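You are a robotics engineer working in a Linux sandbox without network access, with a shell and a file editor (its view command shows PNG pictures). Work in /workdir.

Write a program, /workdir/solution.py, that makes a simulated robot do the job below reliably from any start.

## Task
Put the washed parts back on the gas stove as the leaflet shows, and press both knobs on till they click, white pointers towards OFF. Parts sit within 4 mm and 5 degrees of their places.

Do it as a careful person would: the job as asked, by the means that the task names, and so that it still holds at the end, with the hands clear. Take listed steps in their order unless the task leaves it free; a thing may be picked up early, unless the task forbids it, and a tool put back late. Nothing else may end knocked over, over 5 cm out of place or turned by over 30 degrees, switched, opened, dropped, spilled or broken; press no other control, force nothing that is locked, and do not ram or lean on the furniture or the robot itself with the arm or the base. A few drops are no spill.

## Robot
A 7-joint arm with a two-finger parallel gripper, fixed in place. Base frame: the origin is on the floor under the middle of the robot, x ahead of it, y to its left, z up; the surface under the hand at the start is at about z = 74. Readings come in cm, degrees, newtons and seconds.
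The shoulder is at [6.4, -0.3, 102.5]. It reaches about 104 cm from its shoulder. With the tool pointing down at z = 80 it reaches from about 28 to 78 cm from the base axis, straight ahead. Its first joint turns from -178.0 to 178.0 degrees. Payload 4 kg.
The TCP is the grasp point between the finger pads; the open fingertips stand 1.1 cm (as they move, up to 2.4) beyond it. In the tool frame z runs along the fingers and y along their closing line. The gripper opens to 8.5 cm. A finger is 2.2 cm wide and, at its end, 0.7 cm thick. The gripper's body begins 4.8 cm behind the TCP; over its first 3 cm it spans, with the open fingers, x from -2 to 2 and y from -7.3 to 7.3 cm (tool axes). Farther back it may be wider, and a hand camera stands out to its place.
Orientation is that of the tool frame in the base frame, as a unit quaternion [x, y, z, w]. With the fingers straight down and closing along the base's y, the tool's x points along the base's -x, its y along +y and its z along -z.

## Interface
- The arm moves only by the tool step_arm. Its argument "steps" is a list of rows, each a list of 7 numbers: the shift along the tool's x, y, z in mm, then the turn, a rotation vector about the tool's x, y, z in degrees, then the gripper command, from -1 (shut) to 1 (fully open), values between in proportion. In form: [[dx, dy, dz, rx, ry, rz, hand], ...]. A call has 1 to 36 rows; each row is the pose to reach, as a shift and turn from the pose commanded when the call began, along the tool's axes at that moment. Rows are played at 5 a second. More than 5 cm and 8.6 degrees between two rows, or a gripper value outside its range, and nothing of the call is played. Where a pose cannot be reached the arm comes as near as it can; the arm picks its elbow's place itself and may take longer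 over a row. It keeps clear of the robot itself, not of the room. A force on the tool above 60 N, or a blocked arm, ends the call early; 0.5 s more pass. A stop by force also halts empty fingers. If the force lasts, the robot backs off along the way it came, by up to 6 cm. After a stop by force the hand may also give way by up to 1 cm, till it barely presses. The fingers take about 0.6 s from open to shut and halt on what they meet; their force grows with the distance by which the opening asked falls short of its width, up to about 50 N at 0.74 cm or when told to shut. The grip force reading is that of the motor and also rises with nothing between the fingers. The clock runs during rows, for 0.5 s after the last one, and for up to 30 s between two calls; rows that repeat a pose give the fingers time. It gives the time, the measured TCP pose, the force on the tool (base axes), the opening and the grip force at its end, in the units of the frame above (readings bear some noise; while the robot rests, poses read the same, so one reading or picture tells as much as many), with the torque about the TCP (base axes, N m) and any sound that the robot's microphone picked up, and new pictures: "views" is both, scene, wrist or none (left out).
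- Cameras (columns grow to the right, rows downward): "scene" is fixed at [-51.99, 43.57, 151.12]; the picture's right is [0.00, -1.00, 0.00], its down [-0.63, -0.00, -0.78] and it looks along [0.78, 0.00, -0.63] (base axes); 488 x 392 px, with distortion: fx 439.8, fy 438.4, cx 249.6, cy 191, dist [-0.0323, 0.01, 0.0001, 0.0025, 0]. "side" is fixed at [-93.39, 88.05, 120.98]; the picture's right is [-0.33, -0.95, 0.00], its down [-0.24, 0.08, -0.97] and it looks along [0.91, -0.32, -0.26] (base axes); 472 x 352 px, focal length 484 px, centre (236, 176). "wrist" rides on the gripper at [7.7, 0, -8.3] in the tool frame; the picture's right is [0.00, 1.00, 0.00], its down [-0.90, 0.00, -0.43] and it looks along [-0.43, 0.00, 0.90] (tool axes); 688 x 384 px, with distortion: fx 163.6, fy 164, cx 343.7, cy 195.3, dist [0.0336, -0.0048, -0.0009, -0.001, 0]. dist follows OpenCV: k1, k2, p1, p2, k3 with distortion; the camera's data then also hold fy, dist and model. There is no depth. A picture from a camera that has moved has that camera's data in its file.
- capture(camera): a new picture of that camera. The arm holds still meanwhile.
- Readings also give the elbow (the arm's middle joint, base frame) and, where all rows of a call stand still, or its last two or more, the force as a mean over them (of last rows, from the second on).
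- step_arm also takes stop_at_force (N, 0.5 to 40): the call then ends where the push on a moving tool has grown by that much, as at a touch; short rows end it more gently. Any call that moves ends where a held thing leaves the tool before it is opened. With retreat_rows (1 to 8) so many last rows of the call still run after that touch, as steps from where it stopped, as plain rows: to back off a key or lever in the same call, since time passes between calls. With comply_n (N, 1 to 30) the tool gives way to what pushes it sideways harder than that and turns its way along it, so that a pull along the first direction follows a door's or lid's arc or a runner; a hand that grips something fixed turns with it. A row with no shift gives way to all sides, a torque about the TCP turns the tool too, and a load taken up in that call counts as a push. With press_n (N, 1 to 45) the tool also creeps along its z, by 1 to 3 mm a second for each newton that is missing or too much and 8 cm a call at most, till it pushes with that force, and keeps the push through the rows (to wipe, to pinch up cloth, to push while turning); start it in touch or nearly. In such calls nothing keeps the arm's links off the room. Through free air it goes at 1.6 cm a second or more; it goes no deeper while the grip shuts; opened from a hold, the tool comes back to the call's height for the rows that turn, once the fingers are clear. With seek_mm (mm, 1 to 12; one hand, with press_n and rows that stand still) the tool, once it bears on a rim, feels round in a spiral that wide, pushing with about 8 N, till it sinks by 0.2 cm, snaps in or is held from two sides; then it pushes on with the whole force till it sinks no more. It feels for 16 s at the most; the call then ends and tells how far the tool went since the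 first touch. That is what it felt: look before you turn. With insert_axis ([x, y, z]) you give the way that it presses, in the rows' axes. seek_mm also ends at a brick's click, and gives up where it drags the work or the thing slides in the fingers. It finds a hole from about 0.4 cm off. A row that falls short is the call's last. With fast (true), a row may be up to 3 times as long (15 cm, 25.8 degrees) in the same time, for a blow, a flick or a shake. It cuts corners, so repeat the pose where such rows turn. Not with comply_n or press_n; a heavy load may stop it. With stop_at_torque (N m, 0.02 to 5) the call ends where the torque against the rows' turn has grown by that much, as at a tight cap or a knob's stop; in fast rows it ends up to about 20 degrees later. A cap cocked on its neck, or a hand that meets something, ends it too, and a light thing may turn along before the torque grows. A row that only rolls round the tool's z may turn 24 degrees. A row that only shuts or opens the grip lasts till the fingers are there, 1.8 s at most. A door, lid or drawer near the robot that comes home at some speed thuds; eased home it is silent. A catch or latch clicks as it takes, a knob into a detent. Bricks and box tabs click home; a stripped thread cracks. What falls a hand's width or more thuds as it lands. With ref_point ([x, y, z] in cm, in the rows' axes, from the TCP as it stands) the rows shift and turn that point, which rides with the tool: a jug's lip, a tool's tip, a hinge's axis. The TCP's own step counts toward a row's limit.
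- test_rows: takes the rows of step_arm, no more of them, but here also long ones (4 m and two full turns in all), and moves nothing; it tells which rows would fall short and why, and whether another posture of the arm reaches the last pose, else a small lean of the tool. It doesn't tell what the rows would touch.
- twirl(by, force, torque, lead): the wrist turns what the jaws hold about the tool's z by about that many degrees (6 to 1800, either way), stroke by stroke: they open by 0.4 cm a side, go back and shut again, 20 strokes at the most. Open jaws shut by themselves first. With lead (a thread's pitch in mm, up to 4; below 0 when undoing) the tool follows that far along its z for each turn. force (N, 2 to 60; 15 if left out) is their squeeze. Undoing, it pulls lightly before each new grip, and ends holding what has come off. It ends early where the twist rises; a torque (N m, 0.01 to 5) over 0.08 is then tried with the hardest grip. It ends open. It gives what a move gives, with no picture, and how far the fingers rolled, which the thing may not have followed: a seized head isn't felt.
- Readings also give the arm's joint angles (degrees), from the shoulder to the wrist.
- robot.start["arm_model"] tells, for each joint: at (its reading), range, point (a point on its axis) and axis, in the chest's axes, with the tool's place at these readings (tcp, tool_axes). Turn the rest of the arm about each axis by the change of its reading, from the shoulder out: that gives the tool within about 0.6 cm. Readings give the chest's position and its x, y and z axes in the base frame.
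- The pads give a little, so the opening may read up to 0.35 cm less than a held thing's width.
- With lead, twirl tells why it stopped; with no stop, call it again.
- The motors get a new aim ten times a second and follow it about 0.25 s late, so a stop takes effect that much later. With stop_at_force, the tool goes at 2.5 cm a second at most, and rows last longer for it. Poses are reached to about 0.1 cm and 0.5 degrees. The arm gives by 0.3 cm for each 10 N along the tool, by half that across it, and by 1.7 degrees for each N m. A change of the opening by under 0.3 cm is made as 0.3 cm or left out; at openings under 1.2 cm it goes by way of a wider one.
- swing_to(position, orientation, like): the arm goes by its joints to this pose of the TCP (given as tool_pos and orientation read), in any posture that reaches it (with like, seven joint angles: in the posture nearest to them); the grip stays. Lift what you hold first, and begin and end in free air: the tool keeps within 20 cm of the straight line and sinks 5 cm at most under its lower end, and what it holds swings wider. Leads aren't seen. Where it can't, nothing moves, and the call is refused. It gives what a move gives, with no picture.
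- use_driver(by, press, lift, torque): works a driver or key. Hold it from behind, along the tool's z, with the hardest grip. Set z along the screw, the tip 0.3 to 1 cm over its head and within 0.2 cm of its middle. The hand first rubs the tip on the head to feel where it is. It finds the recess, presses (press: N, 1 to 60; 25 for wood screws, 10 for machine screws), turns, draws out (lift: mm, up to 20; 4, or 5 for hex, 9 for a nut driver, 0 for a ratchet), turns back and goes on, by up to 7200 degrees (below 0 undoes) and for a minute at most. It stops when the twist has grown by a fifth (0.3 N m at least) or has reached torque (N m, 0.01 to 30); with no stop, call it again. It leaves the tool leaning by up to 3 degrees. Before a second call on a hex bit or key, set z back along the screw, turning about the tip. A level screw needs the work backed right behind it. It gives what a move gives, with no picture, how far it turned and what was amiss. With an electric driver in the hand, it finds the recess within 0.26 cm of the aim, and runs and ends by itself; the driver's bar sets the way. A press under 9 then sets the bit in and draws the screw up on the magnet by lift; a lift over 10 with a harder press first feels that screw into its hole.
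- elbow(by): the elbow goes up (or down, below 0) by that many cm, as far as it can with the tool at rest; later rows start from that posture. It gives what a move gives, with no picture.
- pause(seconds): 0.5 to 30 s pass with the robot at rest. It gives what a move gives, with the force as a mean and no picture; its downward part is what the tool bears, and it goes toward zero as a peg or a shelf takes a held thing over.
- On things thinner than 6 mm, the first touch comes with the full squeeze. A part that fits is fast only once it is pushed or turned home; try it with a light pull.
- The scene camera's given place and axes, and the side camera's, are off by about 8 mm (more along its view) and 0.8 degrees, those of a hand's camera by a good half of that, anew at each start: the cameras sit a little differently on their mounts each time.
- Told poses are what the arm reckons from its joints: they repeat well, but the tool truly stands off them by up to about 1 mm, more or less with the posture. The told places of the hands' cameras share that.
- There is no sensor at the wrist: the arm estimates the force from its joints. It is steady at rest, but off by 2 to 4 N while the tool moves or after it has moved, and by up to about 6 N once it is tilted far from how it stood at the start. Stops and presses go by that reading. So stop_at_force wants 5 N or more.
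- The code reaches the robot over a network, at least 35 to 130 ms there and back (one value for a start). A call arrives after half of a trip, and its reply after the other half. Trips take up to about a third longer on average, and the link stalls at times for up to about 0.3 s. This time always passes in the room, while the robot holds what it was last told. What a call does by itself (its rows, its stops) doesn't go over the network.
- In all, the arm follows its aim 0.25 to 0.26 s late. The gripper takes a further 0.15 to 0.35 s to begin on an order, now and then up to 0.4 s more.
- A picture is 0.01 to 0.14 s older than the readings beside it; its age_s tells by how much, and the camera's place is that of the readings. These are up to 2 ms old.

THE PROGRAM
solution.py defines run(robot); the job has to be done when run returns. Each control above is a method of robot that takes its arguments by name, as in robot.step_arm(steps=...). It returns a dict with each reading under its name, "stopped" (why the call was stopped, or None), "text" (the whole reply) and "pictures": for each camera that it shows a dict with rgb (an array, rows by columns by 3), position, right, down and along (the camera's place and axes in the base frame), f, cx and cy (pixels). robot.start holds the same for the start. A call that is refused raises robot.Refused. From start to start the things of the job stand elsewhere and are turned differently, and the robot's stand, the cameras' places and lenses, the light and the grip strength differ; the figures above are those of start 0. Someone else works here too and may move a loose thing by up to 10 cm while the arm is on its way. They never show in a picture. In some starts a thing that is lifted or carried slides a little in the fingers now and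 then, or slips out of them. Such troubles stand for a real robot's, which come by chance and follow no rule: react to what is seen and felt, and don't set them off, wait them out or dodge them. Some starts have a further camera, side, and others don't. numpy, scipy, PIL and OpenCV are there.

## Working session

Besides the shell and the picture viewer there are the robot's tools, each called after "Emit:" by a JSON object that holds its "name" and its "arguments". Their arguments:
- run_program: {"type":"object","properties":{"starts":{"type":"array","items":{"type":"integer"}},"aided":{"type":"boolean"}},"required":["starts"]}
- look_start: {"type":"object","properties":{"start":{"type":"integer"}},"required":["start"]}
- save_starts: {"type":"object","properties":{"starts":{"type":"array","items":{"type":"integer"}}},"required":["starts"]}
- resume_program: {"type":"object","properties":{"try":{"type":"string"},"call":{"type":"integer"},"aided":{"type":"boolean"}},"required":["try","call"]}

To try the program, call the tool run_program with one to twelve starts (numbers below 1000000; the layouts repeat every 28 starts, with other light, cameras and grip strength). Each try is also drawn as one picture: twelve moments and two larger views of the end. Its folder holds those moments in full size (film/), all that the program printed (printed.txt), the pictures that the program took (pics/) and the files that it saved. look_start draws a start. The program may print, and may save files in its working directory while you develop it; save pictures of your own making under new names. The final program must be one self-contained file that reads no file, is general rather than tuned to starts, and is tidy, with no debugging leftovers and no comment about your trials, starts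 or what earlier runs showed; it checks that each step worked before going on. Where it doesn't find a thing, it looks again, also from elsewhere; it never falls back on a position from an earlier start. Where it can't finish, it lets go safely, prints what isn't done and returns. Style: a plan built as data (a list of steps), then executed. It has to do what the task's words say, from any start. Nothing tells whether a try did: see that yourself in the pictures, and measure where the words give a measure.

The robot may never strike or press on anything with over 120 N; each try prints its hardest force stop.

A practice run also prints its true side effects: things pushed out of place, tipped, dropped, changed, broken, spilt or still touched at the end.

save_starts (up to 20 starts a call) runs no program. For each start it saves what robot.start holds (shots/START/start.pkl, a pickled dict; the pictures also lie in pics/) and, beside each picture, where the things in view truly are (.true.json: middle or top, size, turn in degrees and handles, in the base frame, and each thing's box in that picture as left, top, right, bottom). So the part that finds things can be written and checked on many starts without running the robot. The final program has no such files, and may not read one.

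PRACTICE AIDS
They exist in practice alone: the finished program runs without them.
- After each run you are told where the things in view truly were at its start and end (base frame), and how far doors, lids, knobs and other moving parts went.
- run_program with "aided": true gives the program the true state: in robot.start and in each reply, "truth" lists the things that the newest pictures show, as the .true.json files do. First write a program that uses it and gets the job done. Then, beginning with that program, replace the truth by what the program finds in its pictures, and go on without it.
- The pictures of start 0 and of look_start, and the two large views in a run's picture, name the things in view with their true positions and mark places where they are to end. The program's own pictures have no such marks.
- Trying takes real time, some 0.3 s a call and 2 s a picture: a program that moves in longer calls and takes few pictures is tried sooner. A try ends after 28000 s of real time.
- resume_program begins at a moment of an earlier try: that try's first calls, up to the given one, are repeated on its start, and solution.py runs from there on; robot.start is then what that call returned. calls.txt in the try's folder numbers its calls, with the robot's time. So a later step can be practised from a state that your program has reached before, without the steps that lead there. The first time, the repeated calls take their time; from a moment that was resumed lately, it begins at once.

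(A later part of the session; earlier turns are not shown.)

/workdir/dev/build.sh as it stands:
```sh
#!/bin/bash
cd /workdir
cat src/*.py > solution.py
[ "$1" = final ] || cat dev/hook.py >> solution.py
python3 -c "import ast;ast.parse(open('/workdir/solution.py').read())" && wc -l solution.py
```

```bash
cd /workdir; cat src/a_head.py; cat src/b_vision.py | head -420
```

```text
"""Puts the washed parts back on the gas stove, in the leaflet's order.

The hand camera is first calibrated on the two burner stubs. Then each step of
PLAN is carried out alike: find the part, grasp it, measure how it sits in the
fingers, lower it onto its seat by feel, let go and check it from three sides.
A part that has slipped is sought again, pushed into the open and turned
upright if need be. Parts are known by their shapes; their places come from
the pictures alone.

Lengths are in cm, angles in degrees, forces in newtons. A pose is a position
and a rotation matrix; a part's pose is that of the middle of its underside.
"""
import itertools
from collections import namedtuple

import cv2
import numpy as np
from scipy.optimize import least_squares
from scipy.spatial.transform import Rotation

# ------------------------------------------------------------------ the plan

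# Seats are given in the stove's frame: origin on the glass midway between the
# burners, x to the cook's right, y to the back, where OFF is printed.
Step = namedtuple("Step", "title part seat")
PLAN = [
    Step("left drip tray", "large tray", (-13.5, 0, 0.1)),
    Step("right drip tray", "small tray", (13.5, 0, 0.1)),
    Step("left burner cup", "large cup", (-13.5, 0, 0.9)),
    Step("right burner cup", "small cup", (13.5, 0, 0.9)),
    Step("left brass ring", "large ring", (-13.5, 0, 2.7)),
    Step("right brass ring", "small ring", (13.5, 0, 2.7)),
    Step("left burner cap", "large cap", (-13.5, 0, 3.8)),
    Step("right burner cap", "small cap", (13.5, 0, 3.8)),
    Step("left pan support", "large support", (-13.5, 0, 0)),
    Step("right pan support", "small support", (13.5, 0, 0)),
    Step("left knob", "knob", (-4.2, -11.87, 0.15)),
    Step("right knob", "knob", (4.2, -11.87, 0.15)),
]

# The stove: its glass (middle and half sizes), the glass's height over the counter and
# overhang over the body, and the rims of the burner stubs (middle, inner and outer radius).
GLASS_MIDDLE, GLASS_HALF = np.array([0, -2.0, 0]), np.array([25, 13.5])
STOVE_HEIGHT, OVERHANG = 7.75, 0.9
STUBS = [((-13.5, 0, 1.8), 1.89, 2.33), ((13.5, 0, 1.8), 1.27, 1.76)]
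SPINDLE_TOP = 1.3
COUNTER_GUESS = 74.0

# The arm: its shoulder, and the lengths from there to elbow, wrist and TCP.
SHOULDER = np.array([6.0, 0.0, 102.5])
UPPER_ARM, FOREARM, HAND = 42.1, 31.4, 30.95
CAMERA_ON_TOOL = np.array([7.75, 0, -8.35])
OPEN = 8.5


class Stuck(Exception):
    """The job cannot go on."""


class Trouble(Exception):
    """Something did not go as it should, and may be tried again."""


class Dropped(Trouble):
    """The part has slipped out of the fingers."""


# ------------------------------------------------------------------ geometry

X, Y, UP = np.eye(3)


def unit(v):
    return v / np.linalg.norm(v, axis=-1, keepdims=True)


def wrap(angle, period=360):
    return (angle + period / 2) % period - period / 2


def heading(angle):
    a = np.radians(angle)
    return np.stack([np.cos(a), np.sin(a), 0 * a], -1)


def bearing(v):
    return np.degrees(np.arctan2(v[1], v[0]))


def apart(a, b):
    """Distance as seen from above."""
    return np.hypot(a[..., 0] - b[..., 0], a[..., 1] - b[..., 1])


def turn(axis, angle=1.0):
    return cv2.Rodrigues(np.radians(angle) * np.asarray(axis, float))[0]


def rotvec(matrix):
    return Rotation.from_matrix(matrix).as_rotvec(degrees=True)


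def angle_between(a, b):
    return np.linalg.norm(rotvec(a @ b.T))


def box_corners(xs, ys, zs):
    return np.array([(x, y, z) for x in xs for y in ys for z in zs], float)


class Pose:
    def __init__(self, p, R=np.eye(3)):
        self.p, self.R = np.array(p, float), R

    def __call__(self, points):
        return np.asarray(points, float) @ self.R.T + self.p

    def __mul__(self, other):
        return Pose(self(other.p), self.R @ other.R)

    def __add__(self, shift):
        return Pose(self.p + shift, self.R)

    def inverse(self):
        return Pose(-self.p @ self.R, self.R.T)

    def local(self, points):
        return (np.asarray(points, float) - self.p) @ self.R

    @property
    def yaw(self):
        return bearing(self.R[:, 0])

    @property
    def tilt(self):
        return np.degrees(np.arccos(np.clip(self.R[2, 2], -1, 1)))


def flat(p, yaw=0.0):
    return Pose(p, turn(UP, yaw))


def spun(pose, angle):
    """The pose, turned about its own z."""
    return pose * flat((0, 0, 0), angle)


def pointing_down(yaw, lean=0.0):
    """Tool axes with the camera's side towards yaw, the fingers leant that way."""
    return turn(UP, yaw) @ turn(X, 180) @ turn(Y, lean)


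# ------------------------------------------------------- the shapes of things

def fingertip(opening):
    """How far the fingertips stand beyond the TCP."""
    return np.sqrt(5.6 ** 2 - (opening / 2 - 0.5) ** 2) - 3.07 - 0.01 * (8.5 - opening)


def hand_pieces(opening):
    """The gripper as convex pieces, each a set of corners in the tool frame."""
    tip, y = fingertip(opening), opening / 2
    pieces = [box_corners((-2, 2), (-3.8, 3.8), (-5.0, -10))]
    for side in (-1, 1):
        knuckle = box_corners((-1.4, 1.4), (side * y, side * (y + 3.1)), (tip - 4.2, tip - 5.4))
        elbow = box_corners((-1.9, 1.9), (side * 1.0, side * (5.9 + y / 3)), (-6.0 - y / 4, -8.5))
        pieces += [box_corners((-1.1, 1.1), (side * y, side * (y + 0.75)), (tip, tip - 4.2)),
                   box_corners((-0.8, 0.8), (side * (y + 0.7), side * (y + 1.4)), (tip - 0.6, tip - 4.2)),
                   np.vstack([knuckle, elbow])]
    return pieces


WRIST_PIECES = [box_corners((6.5, 10.3), (-1.5, 1.5), (-8.0, -12)),
                box_corners((-5.2, -2), (-1.8, 1.8), (-7.8, -12.5)),
                box_corners((3.5, 8), (-4.6, 4.6), (-12.5, -18)),
                box_corners((-3.5, 3.5), (-3.5, 3.5), (-10, -22)),
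                box_corners((-4.5, 4.5), (-4.5, 4.5), (-22, -35))]

# Cross-sections (radius, height) of the large parts, and which of their
# corners show as rims. A small part is 0.6 less in every radius.
SECTIONS = {
    "tray": ([(2.64, 0), (5.92, 0), (6.52, 1.55), (6.38, 1.58), (5.93, 0.27), (2.62, 0.35)], [0, 1, 2, 4, 5]),
    "cup": ([(1.4, 0), (1.68, 0), (1.8, 0.9), (2.95, 0.9), (2.95, 2.4), (2.4, 2.4), (2.3, 1.8), (1.38, 1.43)],
            [0, 1, 2, 3, 4, 5, 6, 7]),
    "ring": ([(1.88, 0), (2.15, 0), (2.28, 0.6), (3.38, 0.6), (3.4, 1.05), (3.1, 1.8), (1.86, 1.8)],
             [0, 1, 2, 3, 4, 5, 6]),
    "cap": ([(0, 0), (1.62, 0), (1.75, 0.6), (2.85, 0.6), (2.87, 1.45), (0, 1.6)], [1, 2, 3, 4]),
    "support": ([(6.98, 0), (7.25, 0), (7.25, 1.3), (6.8, 1.3)], [0, 1, 2, 3]),
    "knob": ([(0, 1.2), (0.3, 1.2), (0.4, 0), (1.75, 0), (1.75, 0.15), (1.65, 0.35), (1.55, 2.05), (1.4, 2.2),
              (0, 2.2)], [2, 3, 4, 6]),
}
COLOURS = {"tray": "steel", "cup": "steel", "ring": "brass", "cap": "black", "support": "black", "knob": "black"}
PRONG = [(7.1, 1.15), (8.0, 1.15), (7.88, 6.8), (2.8, 6.8), (2.8, 6.25), (7.05, 5.65)]
PRONG_HALF = 0.2
POINTER = [(0.1, -0.19), (1.43, -0.19), (1.43, 0.19), (0.1, 0.19)]

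# The rims that show from straight above, by which a part is first recognised.
TOP_RIMS = {"tray": [2, 4, 5], "cup": [4, 5, 7], "ring": [4, 6], "cap": [4], "support": [2, 0], "knob": [6, 4]}


def along_polygon(corners, spacing):
    """Points spread along a closed polygon's sides, and the sides' directions."""
    points, directions = [], []
    for a, b in zip(corners, np.roll(corners, -1, 0)):
        n = max(1, int(np.linalg.norm(b - a) / spacing))
        points.append(a + (b - a) * ((np.arange(n) + 0.5) / n)[:, None])
        directions.append(np.tile(unit(b - a), (n, 1)))
    return np.vstack(points), np.vstack(directions)


class Shape:
    """A part as a solid, with the edges that a camera may see on it."""
    CELL = 0.02

    def __init__(self, name):
        self.name, self.kind = name, name.split()[-1]
        self.less = 0.6 if name.startswith("small") else 0.0
        section, rims = SECTIONS[self.kind]
        self.section = self._sized(section)
        self.prong = self._sized(PRONG) if self.kind == "support" else None
        self.radius, self.height = (self.section if self.prong is None else self.prong).max(0)
        self.period = {"support": 90, "knob": 360}.get(self.kind)
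        self.body = self._raster(self.section)
        edges = []
        for r, z in self.section[rims]:
            angles = np.linspace(0, 360, int(12 + 15 * min(r, 5)), endpoint=False)
            edges.append((r * heading(angles) + z * UP, heading(angles + 90)))
        if self.kind == "knob":
            edges.append(along_polygon(np.c_[POINTER, np.full(4, self.height)], 0.1))
        if self.kind == "support":
            self.plate = self._raster(self.prong)
            for side in (-PRONG_HALF, PRONG_HALF):
                points, directions = along_polygon(np.insert(self.prong, 1, side, axis=1), 0.5)
                edges += [(points @ turn(UP, a), directions @ turn(UP, a)) for a in (0, 90, 180, 270)]
        self.points, self.tangents = (np.vstack(e) for e in zip(*edges))
        self.middle = UP * self.height / 2
        self.core = (np.argwhere(self.body)[::97, ::-1] - (0, 5)) * self.CELL
        self.core = self.core[:, :1] * heading(137.5 * np.arange(len(self.core))) + self.core[:, 1:] * UP
        walls = [(a, b) for a, b in zip(self.section, self.section[1:]) if b[1] - a[1] > 0.4]
        self.walls = np.array([(*(a + (b - a) * t), (b[0] - a[0]) / (b[1] - a[1]))
                               for a, b in walls for t in np.arange(0.15, b[1] - a[1], 0.3) / (b[1] - a[1])])

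    def lowest(self, pose):
        return pose(self.points)[:, 2].min()

    def resting(self, axes, spot):
        """The pose in which the part, turned that way, touches a level floor with its middle over spot."""
        offset = axes @ self.middle
        return Pose(spot - [offset[0], offset[1], (self.points @ axes[2]).min()], axes)

    def _sized(self, section):
        return np.array([(max(r - self.less, 0), z) for r, z in section])

    def _raster(self, section):
        image = np.zeros((400, 450), np.uint8)
        cv2.fillPoly(image, [np.round(section / self.CELL).astype(np.int32) + (0, 5)], 1)
        return cv2.erode(image, np.ones((3, 3))) > 0

    def _within(self, raster, r, z):
        rows, columns = np.clip(z / self.CELL + 5.5, 0, 399), np.clip(r / self.CELL + 0.5, 0, 449)
        return raster[rows.astype(int), columns.astype(int)]

    def contains(self, points):
        x, y, z = np.moveaxis(points, -1, 0)
        inside = self._within(self.body, np.hypot(x, y), z)
        if self.kind == "support":
            x, y = np.abs(x), np.abs(y)
            inside |= (np.minimum(x, y) < PRONG_HALF - 0.02) & self._within(self.plate, np.maximum(x, y), z)
        return inside

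    def flanks(self, eye):
        """The points, with their directions, where sight lines graze the part's outer walls."""
        r, z, slope = self.walls.T
        cosine = (r + slope * (eye[2] - z)) / (np.hypot(*eye[:2]) + 1e-6)
        r, z, slope, cosine = (np.tile(v[np.abs(cosine) < 0.95], 2) for v in (r, z, slope, cosine))
        out = heading(bearing(eye) + np.degrees(np.arccos(cosine)) * np.repeat((1, -1), len(r) // 2))
        return r[:, None] * out + z[:, None] * UP, unit(slope[:, None] * out + UP)

    def edges_from(self, eye):
        """The edge points that show from an eye in the part's frame. A black part shows mainly by its outline."""
        points, tangents = (np.vstack(pair) for pair in zip((self.points, self.tangents), self.flanks(eye)))
        reach = np.geomspace(0.08, 2 * self.radius, 160 if self.kind == "support" else 40)
        rays = unit(eye - points)[:, None] * reach[:, None]
        shown = ~self.contains(points[:, None] + rays).any(1)
        if COLOURS[self.kind] == "black":
            marks = {"support": False, "cap": apart(points, UP) < self.radius - 0.5,
                     "knob": (points[:, 2] > 2) | (apart(points, UP) < 1)}[self.kind]
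            shown &= marks | ~self.contains(points[:, None] - rays).any(1)
        return points[shown], tangents[shown]


SHAPES = {step.part: Shape(step.part) for step in PLAN}


# -------------------------------------------------------------------- vision

class View:
    """A picture with its camera. mount is how the camera truly sits, against how it is said to."""

    def __init__(self, picture, mount=np.zeros(6), tool=None, opening=OPEN, stove=None):
        self.picture, self.tool, self.stove = picture, tool, stove
        self.rgb = picture["rgb"].astype(np.float32)
        self.grey = self.rgb.mean(2)
        white = np.median(self.rgb[self.grey >= np.percentile(self.grey, 70)], 0)
        self.rgb *= white.mean() / white
        u, _, v = np.linalg.svd(np.stack([picture[k] for k in ("right", "down", "along")], 1))
        self.said = Pose(picture["position"], u @ v)
        self.remount(mount)
        self.free = np.zeros(self.grey.shape, np.float32)
        self.free[2:-2, 2:-2] = 1
        self._slopes = {}
        if tool is not None:
            for piece in hand_pieces(opening):
                self.free = self.without(tool(piece), 2 if mount.any() else 9)

    def remount(self, mount):
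        self.camera = self.said * Pose(mount[:3], turn(mount[3:]))

    def without(self, corners, margin):
        """The mask of usable pixels, less those that a convex body covers."""
        points = (corners[:, None] + (corners[None] - corners[:, None]) * np.linspace(0, 1, 9)[:, None, None, None])
        points = points.reshape(-1, 3)
        points = points[self.camera.local(points)[:, 2] > 0.3]
        mask = self.free.copy()
        if len(points):
            hull = cv2.convexHull(self.project(points).clip(-3000, 3000).astype(np.int32))
            cv2.fillConvexPoly(mask, hull, 0)
            cv2.polylines(mask, [hull], True, 0, 2 * margin)
        return mask

    def project(self, points):
        c = self.picture
        q = self.camera.local(points)
        depth = np.maximum(q[..., 2], 1e-3)
        x, y = q[..., 0] / depth, q[..., 1] / depth
        k1, k2, p1, p2, k3 = c.get("dist", np.zeros(5))
        r = np.minimum(x * x + y * y, 7)
        gain = 1 + r * (k1 + r * (k2 + r * k3))
        return np.stack([c["cx"] + c["f"] * (x * gain + 2 * p1 * x * y + p2 * (r + 2 * x * x)),
                         c["cy"] + c.get("fy", c["f"]) * (y * gain + p1 * (r + 2 * y * y) + 2 * p2 * x * y)], -1)

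    def at(self, image, points):
        """The image's values where these points appear; zero outside it."""
        pixels = self.project(points).clip(-9, 9999).astype(np.float32)
        values = cv2.remap(image, pixels.reshape(-1, pixels.shape[-2], 2), None, cv2.INTER_LINEAR)
        return values.reshape(pixels.shape[:-1] + image.shape[2:])

    def slopes(self, blur):
        """Edge strength and direction (as a doubled angle), scaled by the strongest edge nearby."""
        if blur not in self._slopes:
            smooth = cv2.GaussianBlur(np.sqrt(self.rgb + 10), (0, 0), blur)
< truncated lines 352-382 >
    dark = np.zeros(places.shape[:2], np.float32)
    for view in views:
        seen = view.at(view.free, places)
        ratio = view.at(view.grey, places) / np.percentile(view.grey, 85)
        dark += seen * (2 * ramp(ratio, 0.6, 0.35) - 1) / len(views)
    offsets, distance = grid(np.zeros(3), 34, 1.0), apart(places, SHOULDER)
    best = (-np.inf, None)
    for yaw in range(0, 180, 2):
        outside = (np.abs(offsets @ turn(UP, yaw))[..., :2] - GLASS_HALF).max(-1)
        inner, border = (outside < 0) * (1.0 + 2 * (outside > -3)), (outside > 0) & (outside < 3)
        scores = cv2.filter2D(dark, -1, (inner / inner.sum() - border / border.sum()).astype(np.float32))
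        scores[(distance < 35) | (distance > 95)] = -9
        if scores.max() > best[0]:
            middle = places[peak(scores)]
            facing = heading(yaw + 90) @ (middle - SHOULDER) > 0
            best = (scores.max(), flat(middle, yaw if facing else yaw + 180) * Pose(-GLASS_MIDDLE))
    return best[1]


def find_stub(view, centre, inner, outer, reach):
    """Where a stub's bright rim lies, within reach of centre and at that height, or None."""
    cell, half = 0.05, outer + 0.6
    if view.at(view.free, centre + outer * heading(np.arange(0, 360, 15))).min() < 1:
        return None
    r = apart(grid(centre, half, cell), centre)
    template = cv2.GaussianBlur(((r > inner) & (r < outer)).astype(np.float32), (0, 0), 1.5)
    scores = cv2.matchTemplate(view.at(view.grey, grid(centre, half + reach, cell)), template, cv2.TM_CCOEFF_NORMED)
    if scores.max() < 0.6:
        return None
    centre = centre + cell * (np.array([*peak(scores)[::-1], 0]) - (X + Y) * (len(scores) - 1) / 2)
    rays, steps = heading(np.arange(0, 360, 7.5)), np.arange(-0.3, 0.301, 0.02)
    for _ in range(3):
        rows, misses = [], []
        for radius, sign in ((inner, 1), (outer, -1)):
            rise = sign * np.gradient(view.at(view.grey, centre + rays[:, None] * (radius + steps)[:, None]), axis=1)
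            weight = np.maximum(rise - 0.5 * rise.max(1, keepdims=True), 0) + 1e-9
            rows.append(np.c_[rays[:, :2], np.full(len(rays), sign), np.ones(len(rays))])
            misses.append(weight @ steps / weight.sum(1))
        rows, misses = np.vstack(rows), np.concatenate(misses)
        shift = least_squares(lambda x: rows @ x - misses, np.zeros(4), loss="soft_l1", f_scale=0.03).x
        centre = centre + [shift[0], shift[1], 0]
    return centre


def calibrate(views, stove):
    """Finds the camera's mount and the stove's pose from many views of the stubs."""
    def residuals(x):
        for view in views:
            view.remount(x[:6])
        pose = flat(x[6:9], x[9])
        return np.concatenate([view.project(pose(stub)) - pixel for view, stub, pixel in seen] + [x[:6] * 0.3])

    x = np.r_[np.zeros(6), stove.p, stove.yaw]
    for reach in (2.0, 0.8, 0.5):
        seen = []
        for view in views:
            for stub, inner, outer in STUBS:
                centre = find_stub(view, flat(x[6:9], x[9])(stub), inner, outer, reach)
                if centre is not None:
                    seen.append((view, stub, view.project(centre)))
        if len(seen) < 10:
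            raise Trouble("the burner stubs showed in too few pictures")
        x = least_squares(residuals, x, loss="soft_l1", f_scale=0.3).x
        error = np.percentile(np.abs(residuals(x)), 80)
    if error > 0.8:
        raise Trouble("the pictures of the burner stubs disagree")
    return x[:6], flat(x[6:9], x[9])


def edge_scores(view, points, tangents, blur, variants=None):
    """For each edge point, or each slightly moved variant of it, how well an edge of the picture runs through it."""
    u, v = unit(view.project(points + 0.02 * tangents) - view.project(points) + 1e-9).T
    found = view.at(view.slopes(blur), points if variants is None else variants)
    return 0.25 * found[..., 0] - 0.75 * (found[..., 1] * (u * u - v * v) + found[..., 2] * (2 * u * v))


def behind_stove(stove, eye, points):
    """Which points the stove's glass hides from an eye."""
    eye, points = stove.local(eye), stove.local(points)
    crossing = eye + (points - eye) * eye[2] / np.maximum(eye[2] - points[:, 2:], 1e-3)
    return (points[:, 2] < -1) & (eye[2] > 0) & (np.abs(crossing - GLASS_MIDDLE)[:, :2] < GLASS_HALF + 0.2).all(1)


def shown_edges(view, shape, pose):
    """A part's edge points that the picture shows, and their directions; none if it shows too few."""
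    points, tangents = shape.edges_from(pose.local(view.camera.p))
    usable = view.at(view.free, pose(points)) > 0.5
    if view.stove is not None:
        usable &= ~behind_stove(view.stove, view.camera.p, pose(points))
    usable &= usable.mean() > 0.3
    return pose(points[usable]), tangents[usable] @ pose.R.T


def evidence(views, shape, pose, blur=0.7, shifts=np.zeros((1, 3))):
    """How much the pictures speak for a pose, at each shift: every stretch of edge counts once, for or against."""
    total = np.zeros(len(shifts))
    for view in views:
        points, tangents = shown_edges(view, shape, pose)
        if len(points):
            pixels = view.project(points)
            crowd = np.exp(-((pixels[:, None] - pixels) ** 2).sum(-1) / 12).sum(1)
            total += (edge_scores(view, points, tangents, blur, points + shifts[:, None]) - 0.25) @ (1 / crowd)
    return total


def fit(views, shape, pose, spread, axes=np.eye(3), pivot=None):
    """Moves a part's pose till its edges lie on those of the pictures, and tells how well they do.

    spread is how far it may plausibly shift along and turn about the axes."""
    spread, rng = np.array(spread, float), np.random.default_rng(0)
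    pivot = pose(shape.middle) if pivot is None else pivot
    mean, root, best = np.zeros(6), np.eye(6), pose
    for blur in (2.0, 2.0, 1.2, 1.2, 1.2, 0.7, 0.7, 0.7, 0.7, 0.7):
        tries = mean + rng.normal(size=(50 * np.count_nonzero(spread), 6)) @ root
        turns = Rotation.from_rotvec(-(tries * spread)[:, 3:] @ axes.T, degrees=True).as_matrix()
        places = (pivot + (tries * spread)[:, :3] @ axes.T)[:, None]
        scores = []
        for view in views:
            points, tangents = shown_edges(view, shape, best)
            if len(points):
                variants = (pose(best.local(points)) - pivot) @ turns + places
                scores.append(edge_scores(view, points, tangents, blur, variants))
        if not scores:
            return pose, 0.0
        scores = np.hstack(scores).mean(1) - 0.002 * (tries[:, spread > 0] ** 2).sum(1)
        top = tries[np.argsort(-scores)[:len(tries) // 10]]
        mean = top.mean(0)
        root = np.linalg.cholesky(1.5 * np.cov(top.T) + 0.1 * root.T @ root).T
        spin = turn(axes @ (mean * spread)[3:])
        best = Pose(pivot + spin @ (pose.p - pivot) + axes @ (mean * spread)[:3], spin @ pose.R)
    return best, float(scores.max())


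def pointer_angle(view, shape, pose):
    """The angle of a knob's white pointer in the knob's frame, or None where it does not show."""
    angles, along, across = np.arange(0, 360, 3.0), np.linspace(0.3, 1.25, 12), np.linspace(-0.4, 0.4, 41)
    light = view.at(view.grey, pose(heading(angles)[:, None] * along[:, None] + UP * shape.height)).mean(1)
    light = sum(np.roll(light, k) for k in range(-2, 3))
    if light.max() < 1.25 * (np.median(light) + 1):
        return None
    stripe = flat(UP * shape.height, angles[np.argmax(light)])
    for _ in range(3):
        light = view.at(view.grey, (pose * stripe)(along[:, None, None] * X + across[:, None] * Y))
        rise = np.gradient(cv2.blur(light, (5, 1)), axis=1)
        sides = [np.maximum(edge - 0.5 * edge.max(1, keepdims=True), 1e-6) for edge in (rise, -rise)]
        slope, offset = np.polyfit(along, np.mean([side @ across / side.sum(1) for side in sides], 0), 1)
        stripe = stripe * flat(offset * Y, np.degrees(np.arctan(slope)))
    return stripe.yaw


def with_pointer(views, shape, pose):
    """A knob's pose, turned about its axis as its pointer shows; None where it does not show."""
    angles = [angle for angle in (pointer_angle(view, shape, pose) for view in views) if angle is not None]
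    return spun(pose, angles[0] + np.median(wrap(np.subtract(angles, angles[0])))) if angles else None


def measure(view, shape, centre):
    """The pose of a part that stands upright near centre, and the score of the match."""
    pose, slack, spin = flat(centre), 0.3, 0
    if shape.kind == "support":
        pose = max((spun(pose, yaw) for yaw in range(0, 90, 3)), key=lambda p: evidence([view], shape, p, 2.0)[0])
        spin = 2
    if shape.kind == "knob":
        pose = with_pointer([view], shape, fit([view], shape, pose, (slack, slack, 0, 0, 0, 0))[0])
        if pose is None:
            return flat(centre), 0.0
        slack, spin = 0.08, 2
    return fit([view], shape, pose, (slack, slack, 0, 0, 0, spin))


class Sighting:
    """A part where it was seen, with the upright cylinder that holds it. The score is about 1 for a clear match."""

    def __init__(self, shape, pose, score=1.0):
        self.shape, self.pose, self.score = shape, pose, score
        self.middle, points = pose(shape.middle), pose(shape.points)
        self.radius, self.top = apart(points, self.middle).max(), points[:, 2].max()


GOOD_SCORE = {"tray": 0.5, "cup": 0.48, "ring": 0.58, "cap": 0.8, "support": 0.62, "knob": 0.58}
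MATCH = 0.65


def scan(view, floor, free):
    """The parts that stand on the level floor below the camera, best match first."""
    height = view.camera.p[2] - floor
    cell = np.clip(height / 170, 0.12, 0.25)
    places = grid(np.array([*view.camera.p[:2], floor]), min(1.1 * height + 8, 42), cell)
    layers, found = {}, []

    def layer(z):
        z = round(z * 2) / 2
        if z not in layers:
            rgb = view.at(view.rgb, places + z * UP)
            smooth = cv2.GaussianBlur(np.sqrt(rgb + 10), (0, 0), 1.0)
            gx, gy = cv2.Scharr(smooth, -1, 1, 0) / 32, cv2.Scharr(smooth, -1, 0, 1) / 32
            seen = view.at(free, places + z * UP)
            gain = seen / ((gx * gx + gy * gy).mean(2) + 0.07 ** 2)
            layers[z] = (gain * (gx * gx - gy * gy).mean(2), gain * 2 * (gx * gy).mean(2), seen,
                         rgb.mean(2) + 1, (rgb[..., 0] - rgb[..., 2]) / (rgb[..., 0] + rgb[..., 2] + 10))
        return layers[z]

    def rim_score(r, z):
        offsets = grid(np.zeros(3), r + 2 * cell, cell)
        angle = 2 * np.arctan2(offsets[..., 1], offsets[..., 0])
        kernel = np.maximum(1 - np.abs(apart(offsets, np.zeros(3)) - r) / cell, 0)
        return sum(cv2.filter2D(field, -1, (kernel * wave(angle) / kernel.sum()).astype(np.float32))
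                   for field, wave in zip(layer(z), (np.cos, np.sin)))

    for shape in SHAPES.values():
        rims = shape.section[TOP_RIMS[shape.kind]]
        (outer, z), inner = rims[0], rims[-1][0]
        _, _, seen, grey, yellow = layer(z)
        if shape.kind in ("cap", "knob"):
            inner = 0
        shade = band_mean(grey, inner, outer - 0.1, cell) / band_mean(grey, outer + 0.6, outer + 1.4, cell)
        brass = ramp(band_mean(yellow, inner, outer - 0.1, cell), 0.10, 0.19)
        if shape.kind == "ring":
            colour = brass
        elif shape.kind in ("tray", "cup"):
            colour = (1 - brass) * ramp(shade, 0.45, 0.6)
        else:
            colour = (1 - brass) * ramp(shade, 0.9, 0.7)
        scores = np.mean([rim_score(*rim) for rim in rims], 0) * colour
        scores *= (band_mean(seen, 0, outer, cell) > 0.75) & (apart(places, view.camera.p) < 1.1 * height)
        for _ in range(3):
            index = peak(scores)
            if scores[index] < 0.3:
                break
            pose, score = measure(view, shape, places[index])
            found.append(Sighting(shape, pose, score * colour[index] / GOOD_SCORE[shape.kind]))
            scores[apart(places, places[index]) < shape.radius] = 0
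    kept = []
    for new in sorted(found, key=lambda s: -s.score):
        if new.score > MATCH and not any(overlap(new, old) for old in kept):
            kept.append(new)
    return kept


def overlap(a, b):
    """Whether two sightings claim the same spot."""
    return apart(a.middle, b.middle) < 0.7 * (a.radius + b.radius)


ATTITUDES = [turn(UP, 360 * k / count) @ turn(Y, tilt)
             for tilt, count in ((0, 1), (180, 1), (25, 6), (50, 10), (72, 12), (95, 12), (125, 8), (155, 5))
             for k in range(count)]


def sweep(views, shape, spot, half, cell):
    """For each attitude, the evidence and the likeliest pose of a part that lies so on a level floor near spot."""
    shifts, found = grid(np.zeros(3), half, cell).reshape(-1, 3), []
    for axes in ATTITUDES:
        pose = shape.resting(axes, spot)
        totals = evidence(views, shape, pose, 1.2, shifts)
        found.append((totals.max(), pose + shifts[totals.argmax()]))
    return found


def ranked(options):
    """The things of (merit, thing) pairs, best first."""
    return [thing for _, thing in sorted(options, key=lambda option: -option[0])]


def has_colour(views, shape, pose):
    """Whether the pictures show the part's own colour there."""
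    samples = [view.at(view.rgb, pose(shape.core))[view.at(view.free, pose(shape.core)) > 0.5]
               / np.percentile(view.grey, 90) for view in views]
    red, green, blue = np.median(np.vstack(samples), 0) if sum(map(len, samples)) else np.zeros(3)
    if red - blue > 0.15 * (red + blue):
        return COLOURS[shape.kind] == "brass"
    return {"black": 0 < green < 0.68, "steel": green > 0.33, "brass": False}[COLOURS[shape.kind]]


def refine(views, shape, pose):
    """The exact pose of a part that lies roughly so, turned any way about its own axis, and its score."""
    if shape.period:
        options = [spun(pose, angle) for angle in range(0, shape.period, 6)]
        pose = max(options, key=lambda option: evidence(views, shape, option, 1.2)[0])
    tilt = min(8, 25 / shape.radius)
    return fit(views, shape, pose, (0.2, 0.2, 0.2, tilt, tilt, 2 if shape.period else 0), pose.R)


def identify(views, shape, floor):
    """The pose of a part that lies, any way up, on or a little over a point of the floor; or None."""
    guesses = [guess for z in range(6) for guess in sweep(views, shape, floor + z * UP, 1.6, 0.2)]
    fits = [refine(views, shape, pose) for pose in [pose for _, pose in guesses[:2]] + ranked(guesses)[:6]]
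    fits = [pose for pose, score in fits if score > 0.32 and shape.lowest(pose) > floor[2] - 0.3]
    if not fits:
        return None
    pose = max(fits, key=lambda option: evidence(views, shape, option)[0])
    if min(pose.tilt, 180 - pose.tilt) < 6 and shape.lowest(pose) < floor[2] + 0.3:
        level = turn(UP, pose.yaw) @ turn(X, 180 * round(pose.tilt / 180))
        pose = shape.resting(level, np.array([*pose(shape.middle)[:2], floor[2]]))
    return pose if has_colour(views, shape, pose) else None
```

```bash
cd /workdir; cat src/e_job.py
```

```text
# ------------------------------------------------------------------- the job

# The places, in the stove's frame, from over which the counter is surveyed.
SURVEY = [(-40, 2, 0), (-42, -14, 0), (0, -18, 0), (42, -14, 0), (40, 2, 0)]
ATTEMPTS = 12


def sunk_in(shape, pose, goal):
    """Whether a part is down in its seat, rather than on the seat's rim."""
    return pose.p[2] - goal.p[2] < 0.55 * min(handling(shape).entry, 1.0)


def seated(shape, pose, goal):
    off = goal.inverse() * pose
    return (sunk_in(shape, pose, goal) and apart(pose.p, goal.p) < 0.4 and off.tilt < 5
            and (not shape.period or abs(wrap(off.yaw, shape.period)) < 3.5))


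class Job:
    def __init__(self, robot):
        self.arm, self.start = Arm(robot), robot.start["pictures"]
        self.room = None
        self.shape = None   # the part that is being worked on
        self.held = None    # its pose in the tool's frame, while it is held
        self.origin = None  # the pose from which it was taken
        self.astray = None  # where it was let go or touched, so that it may now lie any way up
        self.missed = None  # where it did not show from close by; if it is found there again, it is there

    # Getting about and looking

    def travel(self, goal):
        arm = self.arm
        body = hand_points(max(arm.opening, (arm.hand + 1) * OPEN / 2))
        if self.held is not None:
            body = np.vstack([body, self.held(outline_points(self.shape))])
        arm.move(self.room.route(arm.tool, goal, body, 3.5 if self.held is None else 2.0))

    def look_from(self, point, height, lean=0):
        self.travel(self.room.viewpoint(point, height, lean))
        self.arm.straighten()
        if self.arm.opening < OPEN - 0.5:
            self.arm.grip(OPEN)
        return self.arm.look(self.room.stove)

    def look_round(self, point, height):
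        """Three pictures of a place, from its left, from behind it and from its right."""
        angle = bearing(point - SHOULDER)
        return [self.look_from(point + share * height * heading(angle + side), height)
                for side, share in ((90, 0.45), (0, 0.3), (-90, 0.45))]

    def find_stove(self):
        arm = self.arm
        stove = guess_stove([View(self.start["scene"]), View(self.start["wrist"], tool=arm.tool)])
        angle = bearing(stove.p - SHOULDER)
        arm.swing(Pose(SHOULDER + 46 * heading(angle), pointing_down(angle)))
        for height in (30, 38, 24):
            arm.move(arc(arm.tool, viewpoint(stove(GLASS_MIDDLE - 5 * Y), height)))
            stove, views = guess_stove([arm.look()]), []
            for pose in calibration_poses(stove):
                arm.move(arc(arm.tool, pose))
                views.append(arm.look())
            try:
                arm.mount, stove = calibrate(views, stove)
                self.room = Room(stove)
                return
            except Trouble:
                continue
        raise Stuck("the stove was not found")

    def inspect(self, point, height, lean=0):
        """Looks at the counter from over a point, and brings the list of loose parts up to date."""
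        room = self.room
        view = self.look_from(np.array([*point[:2], room.counter]), height, lean)
        free = view.without(room.stove(GLASS_MIDDLE + box_corners((-25, 25), (-13.5, 13.5), (0, -7))), 1)
        found = scan(view, room.counter, free)

        def outdated(old):
            plain = view.at(free, old.pose(outline_points(old.shape))).mean() > 0.9
            return ((plain and apart(old.middle, view.camera.p) < 0.7 * height)
                    or any(overlap(old, new) and new.score > old.score - 0.15 for new in found))

        kept = [old for old in room.loose if not outdated(old)]
        room.loose = kept + [new for new in found if not any(overlap(old, new) for old in kept)]
        return found

    def survey(self):
        for place in SURVEY:
            self.inspect(self.room.stove(place), 36, 15 if place[1] > 0 else 0)
        self.room.extend_top()

    def find_standing(self, seat):
        """The pose of the part from a fresh close look where it was last seen, or None."""
        room, shape = self.room, self.shape
        for _ in range(3):
            known = [s for s in room.loose if s.shape is shape]
            if not known:
                break
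            old = min(known, key=lambda s: apart(s.middle, seat.p) / 100 - min(s.score, 0.85))
            for new in self.inspect(old.middle, 18 + 1.5 * shape.radius):
                if new.shape is shape and apart(new.middle, old.middle) < 3:
                    return new.pose
            room.forget(old.middle)
        return None

    def search(self, first):
        """The pose of the part, however it lies: it is sought round the given places first, then everywhere."""
        room, shape = self.room, self.shape
        for point in first + list(room.stove(SURVEY + [GLASS_MIDDLE])):
            views = self.look_round(room.floor_under(point), 24 + shape.radius)
            guesses = ranked(max(sweep(views, shape, spot, 3, 0.3), key=lambda guess: guess[0])
                             for spot in room.resting_places(point, 18))
            guesses = [g for g in guesses if has_colour(views, shape, g) and not room.accounts_for(shape, g)]
            for guess in guesses[:2]:
                floor = room.floor_under(guess(shape.middle))
                pose = identify(self.look_round(floor, 15 + shape.radius), shape, floor)
                if pose is not None and not room.accounts_for(shape, pose):
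                    room.loose.append(Sighting(shape, pose))
                    self.astray = pose(shape.middle)
                    return pose
        raise Stuck(f"the {shape.name} was not found")

    def locate(self, seat):
        if self.astray is not None:
            self.room.forget(self.astray)
            return self.search([self.astray])
        last_seen = [s.middle for s in self.room.loose if s.shape is self.shape]
        pose = self.find_standing(seat)
        if pose is None:
            self.survey()
            pose = self.find_standing(seat)
        return pose or self.search(last_seen)

    # Handling a part

    def tool_for(self, pose):
        """The tool pose that puts the held part there."""
        return pose * self.held.inverse()

    def take(self, part, grasp):
        """Grasps the part and lifts it a little."""
        arm, shape, h = self.arm, self.shape, handling(self.shape)
        middle = part(shape.middle)
        arm.set_opening(h.opening)
        self.travel(backed_off(part * grasp))
        spin = 2 if shape.period and part.tilt < 10 else 0
        pose, score = fit([arm.look(self.room.stove)], shape, part, (0.2, 0.2, 0, 0, 0, spin))
        if score > MATCH * GOOD_SCORE[shape.kind]:
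            part = pose
        elif self.missed is None or apart(self.missed, middle) > 0.4:
            self.missed = middle
            raise Trouble("it is no longer where it was seen")
        self.room.forget(middle)
        self.astray, self.missed = middle, None
        arm.settle(backed_off(part * grasp))
        if not arm.feel(part * grasp, 0.5, 9):
            arm.line(backed_off(arm.tool))
            raise Trouble("the fingers met something on their way down")
        arm.settle(part * grasp)
        arm.grip(0)
        if not max(h.width - 0.45, h.width / 2) < arm.opening < h.width + 0.45:
            self.release(max(h.opening, arm.opening + 1))
            raise Trouble("the fingers did not close on it")
        self.held, self.origin = arm.tool.inverse() * part, part
        free = within_reach(arm.tool + self.room.way_out(Sighting(shape, part)) + 0.2 * UP)
        arm.move(straight(arm.tool, free) + straight(free, within_reach(free + 2.3 * UP)))
        self.measure_held()

    def measure_held(self, least=1.0):
        """Looks at how the part sits in the fingers, and takes note if it has slid by more than the least."""
        arm, shape = self.arm, self.shape
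        if arm.opening < handling(shape).width / 2:
            raise Dropped("the fingers are empty")
        before, pivot = arm.tool * self.held, arm.tool(UP * (fingertip(arm.opening) - 0.5))
        spread = (0.15, 0.05, 0.15, 2, 3, 1) if shape.kind == "tray" else (0.15, 0.02, 0.15, 0.3, 3, 0.3)
        views = [arm.look(self.room.stove)]
        pose = fit(views, shape, before, spread, arm.tool.R, pivot)[0]
        if max(np.linalg.norm(pose.p - before.p) / 0.25, angle_between(pose.R, before.R) / 4) < least:
            pose = before
        if shape.kind == "knob" and pose.tilt < 45:
            pose = with_pointer(views, shape, pose) or pose
        self.held = arm.tool.inverse() * pose

    def release(self, opening, back_off=BACK_OFF):
        arm = self.arm
        self.astray = arm.tool.p if self.held is None else (arm.tool * self.held)(self.shape.middle)
        self.held = None
        arm.grip(opening)
        arm.line(within_reach(backed_off(arm.tool, back_off)))

    def set_down(self, goal):
        """Stands the held part on the counter, and leaves it room to settle."""
        self.travel(self.tool_for(goal + 1.5 * UP))
        self.arm.feel(self.tool_for(goal + -0.6 * UP), 0.15, 6)
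        h = handling(self.shape)
        self.release(h.opening if goal.tilt < 10 else h.width + 3, 6)

    def push_out(self, part):
        """Pushes a part that leaves the fingers no room into the open."""
        arm, choice = self.arm, choose_push(self.room, part)
        if choice is None:
            raise Stuck(f"the {self.shape.name} lies where the fingers cannot get at it")
        tool, shift = choice
        arm.set_opening(0)
        self.travel(backed_off(tool))
        self.room.forget(part.middle)
        self.astray = part.middle + shift
        if arm.feel(tool, 0.4, 9):
            arm.feel(tool + shift, 0.4, 12)
        arm.line(within_reach(backed_off(arm.tool + -0.5 * unit(shift))))

    def insert(self, goal):
        """Lowers the held part onto its seat; where it meets the rim, it feels round for the hole."""
        arm, shape, h = self.arm, self.shape, handling(self.shape)
        self.travel(self.tool_for(goal + UP * (h.entry + 1.0)))
        for least in (1.0, 0.0, 0.0):
            self.measure_held(least)
            arm.settle(self.tool_for(goal + UP * (h.entry + 0.4)))
            arm.feel(self.tool_for(goal + -0.6 * UP), 0.15, 7)
            if least == 0 and not sunk_in(shape, arm.tool * self.held, goal):
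                arm.press(10, seek_mm=4)
            if sunk_in(shape, arm.tool * self.held, goal):
                return
            arm.line(self.tool_for(goal + UP * (h.entry + 1.0)))
        raise Trouble("it does not go onto its seat")

    def click_on(self, goal):
        """Presses a knob with the closed fingertips, harder each time, till it clicks."""
        arm = self.arm
        top = Pose(goal.p + UP * (self.shape.height + fingertip(0)), pointing_down(arm.tool.yaw))
        arm.grip(0)
        arm.line(top + 2 * UP)
        arm.settle(top + 0.8 * UP)
        arm.feel(top + -0.5 * UP, 0.15, 7)
        for force in (20, 32, 45, 45):
            if "snap" not in arm.heard:
                arm.press(force)
        arm.line(top + 3 * UP)
        if "snap" not in arm.heard:
            raise Trouble("it does not click")

    def check(self, goal):
        """Looks from three sides whether the part lies on its seat."""
        shape, fitted = self.shape, self.room.fitted
        fitted.append(Sighting(shape, goal))
        try:
            views = self.look_round(goal.p, 16)
        finally:
            fitted.pop()
        pose, score = fit(views, shape, goal, (0.15, 0.15, 0.15, 2, 2, 2 if shape.period else 0))
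        if shape.kind == "knob":
            pose = with_pointer(views, shape, pose)
        if pose is None or score < 0.27 or not seated(shape, pose, goal) or not has_colour(views, shape, pose):
            raise Trouble("it does not lie on its seat")
        fitted.append(Sighting(shape, goal))
        self.astray = None

    def attempt(self, seat):
        """Fits the part, or else only turns it over or pushes it into the open; tells whether it is fitted."""
        room, shape, part = self.room, self.shape, self.locate(seat)
        rise = 7 if shape.kind == "support" else 3.5
        direct = choose_grasp(room, shape, part, seat_turns(shape, seat), rise) if part.tilt < 45 else None
        choice = direct or choose_turn(room, shape, part)
        if choice is None:
            self.push_out(Sighting(shape, part))
            return False
        grasp, goal = choice
        self.take(part, grasp)
        if not direct:
            self.set_down(goal)
            return False
        self.arm.heard = ""
        self.insert(goal)
        self.release(handling(shape).opening)
        if shape.kind == "knob":
            self.click_on(goal)
        self.check(goal)
        return True

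    def empty_hand(self):
        """After a mishap, puts back what is still held; failing that, lowers it by feel where it is."""
        arm = self.arm
        for way in (lambda: self.set_down(self.origin), self.lower_here):
            if self.held is not None:
                try:
                    way()
                except Dropped:
                    self.let_fall()
                except (Trouble, arm.robot.Refused):
                    continue
        if self.held is not None:
            raise Stuck(f"the {self.shape.name} could not be put down")

    def lower_here(self):
        self.arm.feel(self.arm.tool + UP * (self.room.counter - self.arm.tool.p[2]), 0.4, 6)
        self.release(handling(self.shape).opening)

    def let_fall(self):
        """Notes where a part has slipped out, and lifts the hand clear of it."""
        arm = self.arm
        self.astray, self.held = (arm.tool * self.held)(self.shape.middle), None
        arm.grip(handling(self.shape).opening)
        arm.line(within_reach(arm.tool + UP * (2 * self.shape.radius + 2)))

    def do(self, step):
        self.shape, seat = SHAPES[step.part], self.room.stove * flat(step.seat, 90)
        for _ in range(ATTEMPTS):
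            try:
                if self.attempt(seat):
                    return
            except Dropped as trouble:
                print(f"{step.title}: {trouble}")
                self.let_fall()
            except (Trouble, self.arm.robot.Refused) as trouble:
                print(f"{step.title}: {trouble}")
                self.empty_hand()
        raise Stuck(f"the {step.title} could not be fitted")

    def withdraw(self):
        if self.room is not None:
            self.travel(self.room.viewpoint(self.room.stove(GLASS_MIDDLE - 10 * Y), 32))


def run(robot):
    job, steps = Job(robot), list(PLAN)
    try:
        job.find_stove()
        job.survey()
        while steps:
            job.do(steps[0])
            steps.pop(0)
        print("All parts are back on the stove.")
    except (Stuck, Trouble, robot.Refused) as trouble:
        print(f"Stopped: {trouble}. Not done: {', '.join(step.title for step in steps)}.")
    try:
        job.withdraw()
    except (Trouble, robot.Refused) as trouble:
        print(f"The hand could not be drawn back: {trouble}.")
```

```bash
cd /workdir; sed -n 52,92p src/b_vision.py; cat src/c_arm.py; dev/build.sh
```

```text
        return values.reshape(pixels.shape[:-1] + image.shape[2:])

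    def slopes(self, blur):
        """Edge strength and direction (as a doubled angle), scaled by the strongest edge nearby."""
        if blur not in self._slopes:
            smooth = cv2.GaussianBlur(np.sqrt(self.rgb + 10), (0, 0), blur)
            gx, gy = cv2.Scharr(smooth, -1, 1, 0) / 32, cv2.Scharr(smooth, -1, 0, 1) / 32
            size = np.sqrt((gx * gx + gy * gy).mean(2)) + 1e-6
            scale = cv2.GaussianBlur(cv2.dilate(size, np.ones((7, 7))), (0, 0), 1.5) + 0.12 / blur
            field = np.dstack([size * size, (gx * gx - gy * gy).mean(2), 2 * (gx * gy).mean(2)])
            self._slopes[blur] = field * (self.free / size / scale)[..., None]
        return self._slopes[blur]


def grid(centre, half, cell):
    steps = np.arange(-round(half / cell), round(half / cell) + 1) * cell
    return centre + steps[None, :, None] * X + steps[:, None, None] * Y


def peak(scores):
    return np.unravel_index(np.argmax(scores), scores.shape)


def band_mean(image, inner, outer, cell):
    offsets = grid(np.zeros(3), outer + cell, cell)
    r = apart(offsets, np.zeros(3))
    kernel = np.clip((outer - r) / cell + 0.5, 0, 1) * (np.clip((r - inner) / cell + 0.5, 0, 1) if inner else 1)
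    return cv2.filter2D(image, -1, (kernel / kernel.sum()).astype(np.float32))


def ramp(value, bad, good):
    return np.clip((value - bad) / (good - bad), 0, 1)


def guess_stove(views):
    """The likeliest pose of the stove: a dark oblong on a light ground, its front towards the robot."""
    places = grid(np.array([*SHOULDER[:2], COUNTER_GUESS + STOVE_HEIGHT]), 130, 1.0)
    dark = np.zeros(places.shape[:2], np.float32)
    for view in views:
        seen = view.at(view.free, places)
        ratio = view.at(view.grey, places) / np.percentile(view.grey, 85)
# -------------------------------------------------------------------- motion

NEAREST, FARTHEST = 26.5, 72.6  # from the shoulder to the wrist
GIVE = 0.03  # how far the arm yields for each newton


def wrist_of(tool):
    return tool.p - HAND * tool.R[:, 2] - SHOULDER


def reach_to(wrist):
    """The shoulder and elbow angles that put the wrist there, elbow up, and the forearm's axes."""
    d = np.clip(np.linalg.norm(wrist), 15, UPPER_ARM + FOREARM - 0.01)
    j1 = bearing(wrist)
    at_shoulder = np.arccos((UPPER_ARM ** 2 + d * d - FOREARM ** 2) / (2 * UPPER_ARM * d))
    j2 = 90 - np.degrees(np.arcsin(unit(wrist)[2]) + at_shoulder)
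    j4 = 180 - np.degrees(np.arccos((UPPER_ARM ** 2 + FOREARM ** 2 - d * d) / (2 * UPPER_ARM * FOREARM)))
    return j1, j2, j4, turn(UP, j1) @ turn(Y, j2 + j4)


def posture(tool):
    """The seven joint angles for a tool pose."""
    j1, j2, j4, forearm = reach_to(wrist_of(tool))
    axes = forearm.T @ tool.R
    j5 = -bearing(axes[:, 2])
    j5 = wrap(j5 + 180) if abs(j5) > 110 else j5
    axes = turn(UP, j5) @ axes
    j6, j7 = np.degrees(np.arctan2((axes[0, 2], axes[1, 0]), (axes[2, 2], -axes[1, 1])))
    return np.array([j1, j2, 0, j4, j5, j6, j7])


def reachable(tool, spare=0.0):
    if not NEAREST + spare - 0.01 <= np.linalg.norm(wrist_of(tool)) <= FARTHEST - spare + 0.01:
        return False
    joints = np.abs(posture(tool))
    return joints[4] < 100 and joints[5] < 110 and joints[6] < 160 - 10 * spare


def within_reach(tool):
    """The pose, moved level towards or away from the shoulder as far as the arm's reach asks."""
    wrist = wrist_of(tool)
    length = np.clip(np.linalg.norm(wrist), NEAREST, FARTHEST)
    return tool + heading(bearing(wrist)) * (np.sqrt(max(length ** 2 - wrist[2] ** 2, 0)) - np.hypot(*wrist[:2]))


def straight(a, b, stride=2.0):
    """The poses after a on the straight way to b."""
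    spin = rotvec(b.R @ a.R.T)
    n = int(max(np.linalg.norm(b.p - a.p) / stride, np.linalg.norm(spin) / 7.5)) + 1
    return [Pose(a.p + (b.p - a.p) * t, turn(spin, t) @ a.R) for t in np.arange(1, n + 1) / n]


def arc(a, b, stride=3.5, inward=0):
    """The poses after a on the way round the shoulder to b, bent inward by that much at its middle.

    The wrist's joints turn evenly, and so keep clear of their stops."""
    def numbers(tool):
        j1, j2, _, j4, j5, j6, j7 = posture(tool)
        return np.array([j1, np.hypot(*wrist_of(tool)[:2]), tool.p[2], j5, j2 + j4 + j6, j7])

    def between(t):
        angle, radius, z, j5, pitch, j7 = first + (last - first) * t
        radius -= inward * np.sin(np.pi * t)
        axes = a.R if t < 0.5 else b.R
        for _ in range(4):
            wrist = radius * heading(angle) + UP * (z - HAND * axes[2, 2] - SHOULDER[2])
            _, j2, j4, forearm = reach_to(wrist)
            axes = forearm @ turn(UP, -j5) @ turn(Y, pitch - j2 - j4) @ turn(UP, 180 - j7)
        return within_reach(Pose(SHOULDER + wrist + HAND * axes[:, 2], axes))

    first, last = numbers(a), numbers(b)
    n = int(np.linalg.norm(b.p - a.p) / stride + np.abs(last - first)[3:].max() / 20) + 1
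    poses = [a] + [between(t) for t in np.arange(1, n) / n] + [b]
    return [pose for u, v in zip(poses, poses[1:]) for pose in straight(u, v, 1.3 * stride)]


class Arm:
    """The robot's controls, in absolute poses."""

    def __init__(self, robot):
        self.robot, self.mount, self.hand, self.heard = robot, np.zeros(6), 1.0, ""
        self._note(robot.start)

    def _note(self, reply):
        self.reply = reply
        self.tool = Pose(reply["tool_pos"], Rotation.from_quat(reply["orientation"]).as_matrix())
        self.opening = reply["gripper_width"]
        self.heard += str(reply.get("heard", ""))

    def follow(self, poses, **options):
        """Moves through the poses; tells whether the arm got to the last one unhindered."""
        while poses:
            batch, poses = poses[:36], poses[36:]
            steps = [[*(10 * self.tool.local(pose.p)), *rotvec(self.tool.R.T @ pose.R), self.hand] for pose in batch]
            self._note(self.robot.step_arm(steps=np.array(steps).tolist(), views="none", **options))
            if "left the tool" in (self.reply["stopped"] or ""):
                raise Dropped("it slipped out of the fingers")
            if self.reply["stopped"] or np.linalg.norm(self.tool.p - batch[-1].p) > 1.5:
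                return False
        return True

    def move(self, poses, **options):
        if not self.follow(poses + poses[-1:], **options):
            raise Trouble("the arm was held up on its way")

    def line(self, goal, stride=2.0, **options):
        self.move(straight(self.tool, goal, stride), **options)

    def settle(self, goal):
        """Takes out what a move has left of its error."""
        for _ in range(3):
            if np.linalg.norm(self.tool.p - goal.p) < 0.04 and angle_between(goal.R, self.tool.R) < 0.3:
                break
            self.line(goal)

    def feel(self, goal, stride, force):
        """Goes slowly towards a pose; tells whether it got there without touching anything."""
        return self.follow(straight(self.tool, goal, stride) + [goal], stop_at_force=force)

    def press(self, force, **options):
        """Pushes straight down with that force, then eases off to a light touch."""
        self.follow([self.tool] * 8, press_n=force, insert_axis=(-UP @ self.tool.R).tolist(), **options)
        for _ in range(8):
            if self.reply["force"][2] > 8:
                self.follow([self.tool + UP * GIVE * (self.reply["force"][2] - 3)] * 2)

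    def swing(self, goal):
        """Goes to a pose in free air, in the elbow-up posture."""
        try:
            self._note(self.robot.swing_to(position=goal.p.tolist(), like=posture(goal).tolist(),
                                           orientation=Rotation.from_matrix(goal.R).as_quat().tolist()))
        except self.robot.Refused:
            self.move(arc(self.tool, goal))

    def straighten(self):
        """Brings the joints back to the posture that moves are planned for."""
        if abs(self.reply["joint angles"][2]) > 15:
            self._note(self.robot.elbow(by=10))
        if np.abs(self.reply["joint angles"] - posture(self.tool))[[2, 4]].max() > 60:
            here = self.tool
            self.line(within_reach(here + UP * max(SHOULDER[2] - here.p[2], 0)))
            self.swing(self.tool)
            self.line(here)

    def set_opening(self, opening):
        """Sets the opening that the fingers take with the next move."""
        self.hand = float(np.clip(2 * opening / OPEN - 1, -1, 1))

    def grip(self, opening):
        self.set_opening(opening)
        self.follow([self.tool])

    def look(self, stove=None):
        reply = self.robot.capture(camera="wrist")
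        return View(reply["pictures"]["wrist"], self.mount, self.tool, self.opening, stove)


1588 solution.py
```

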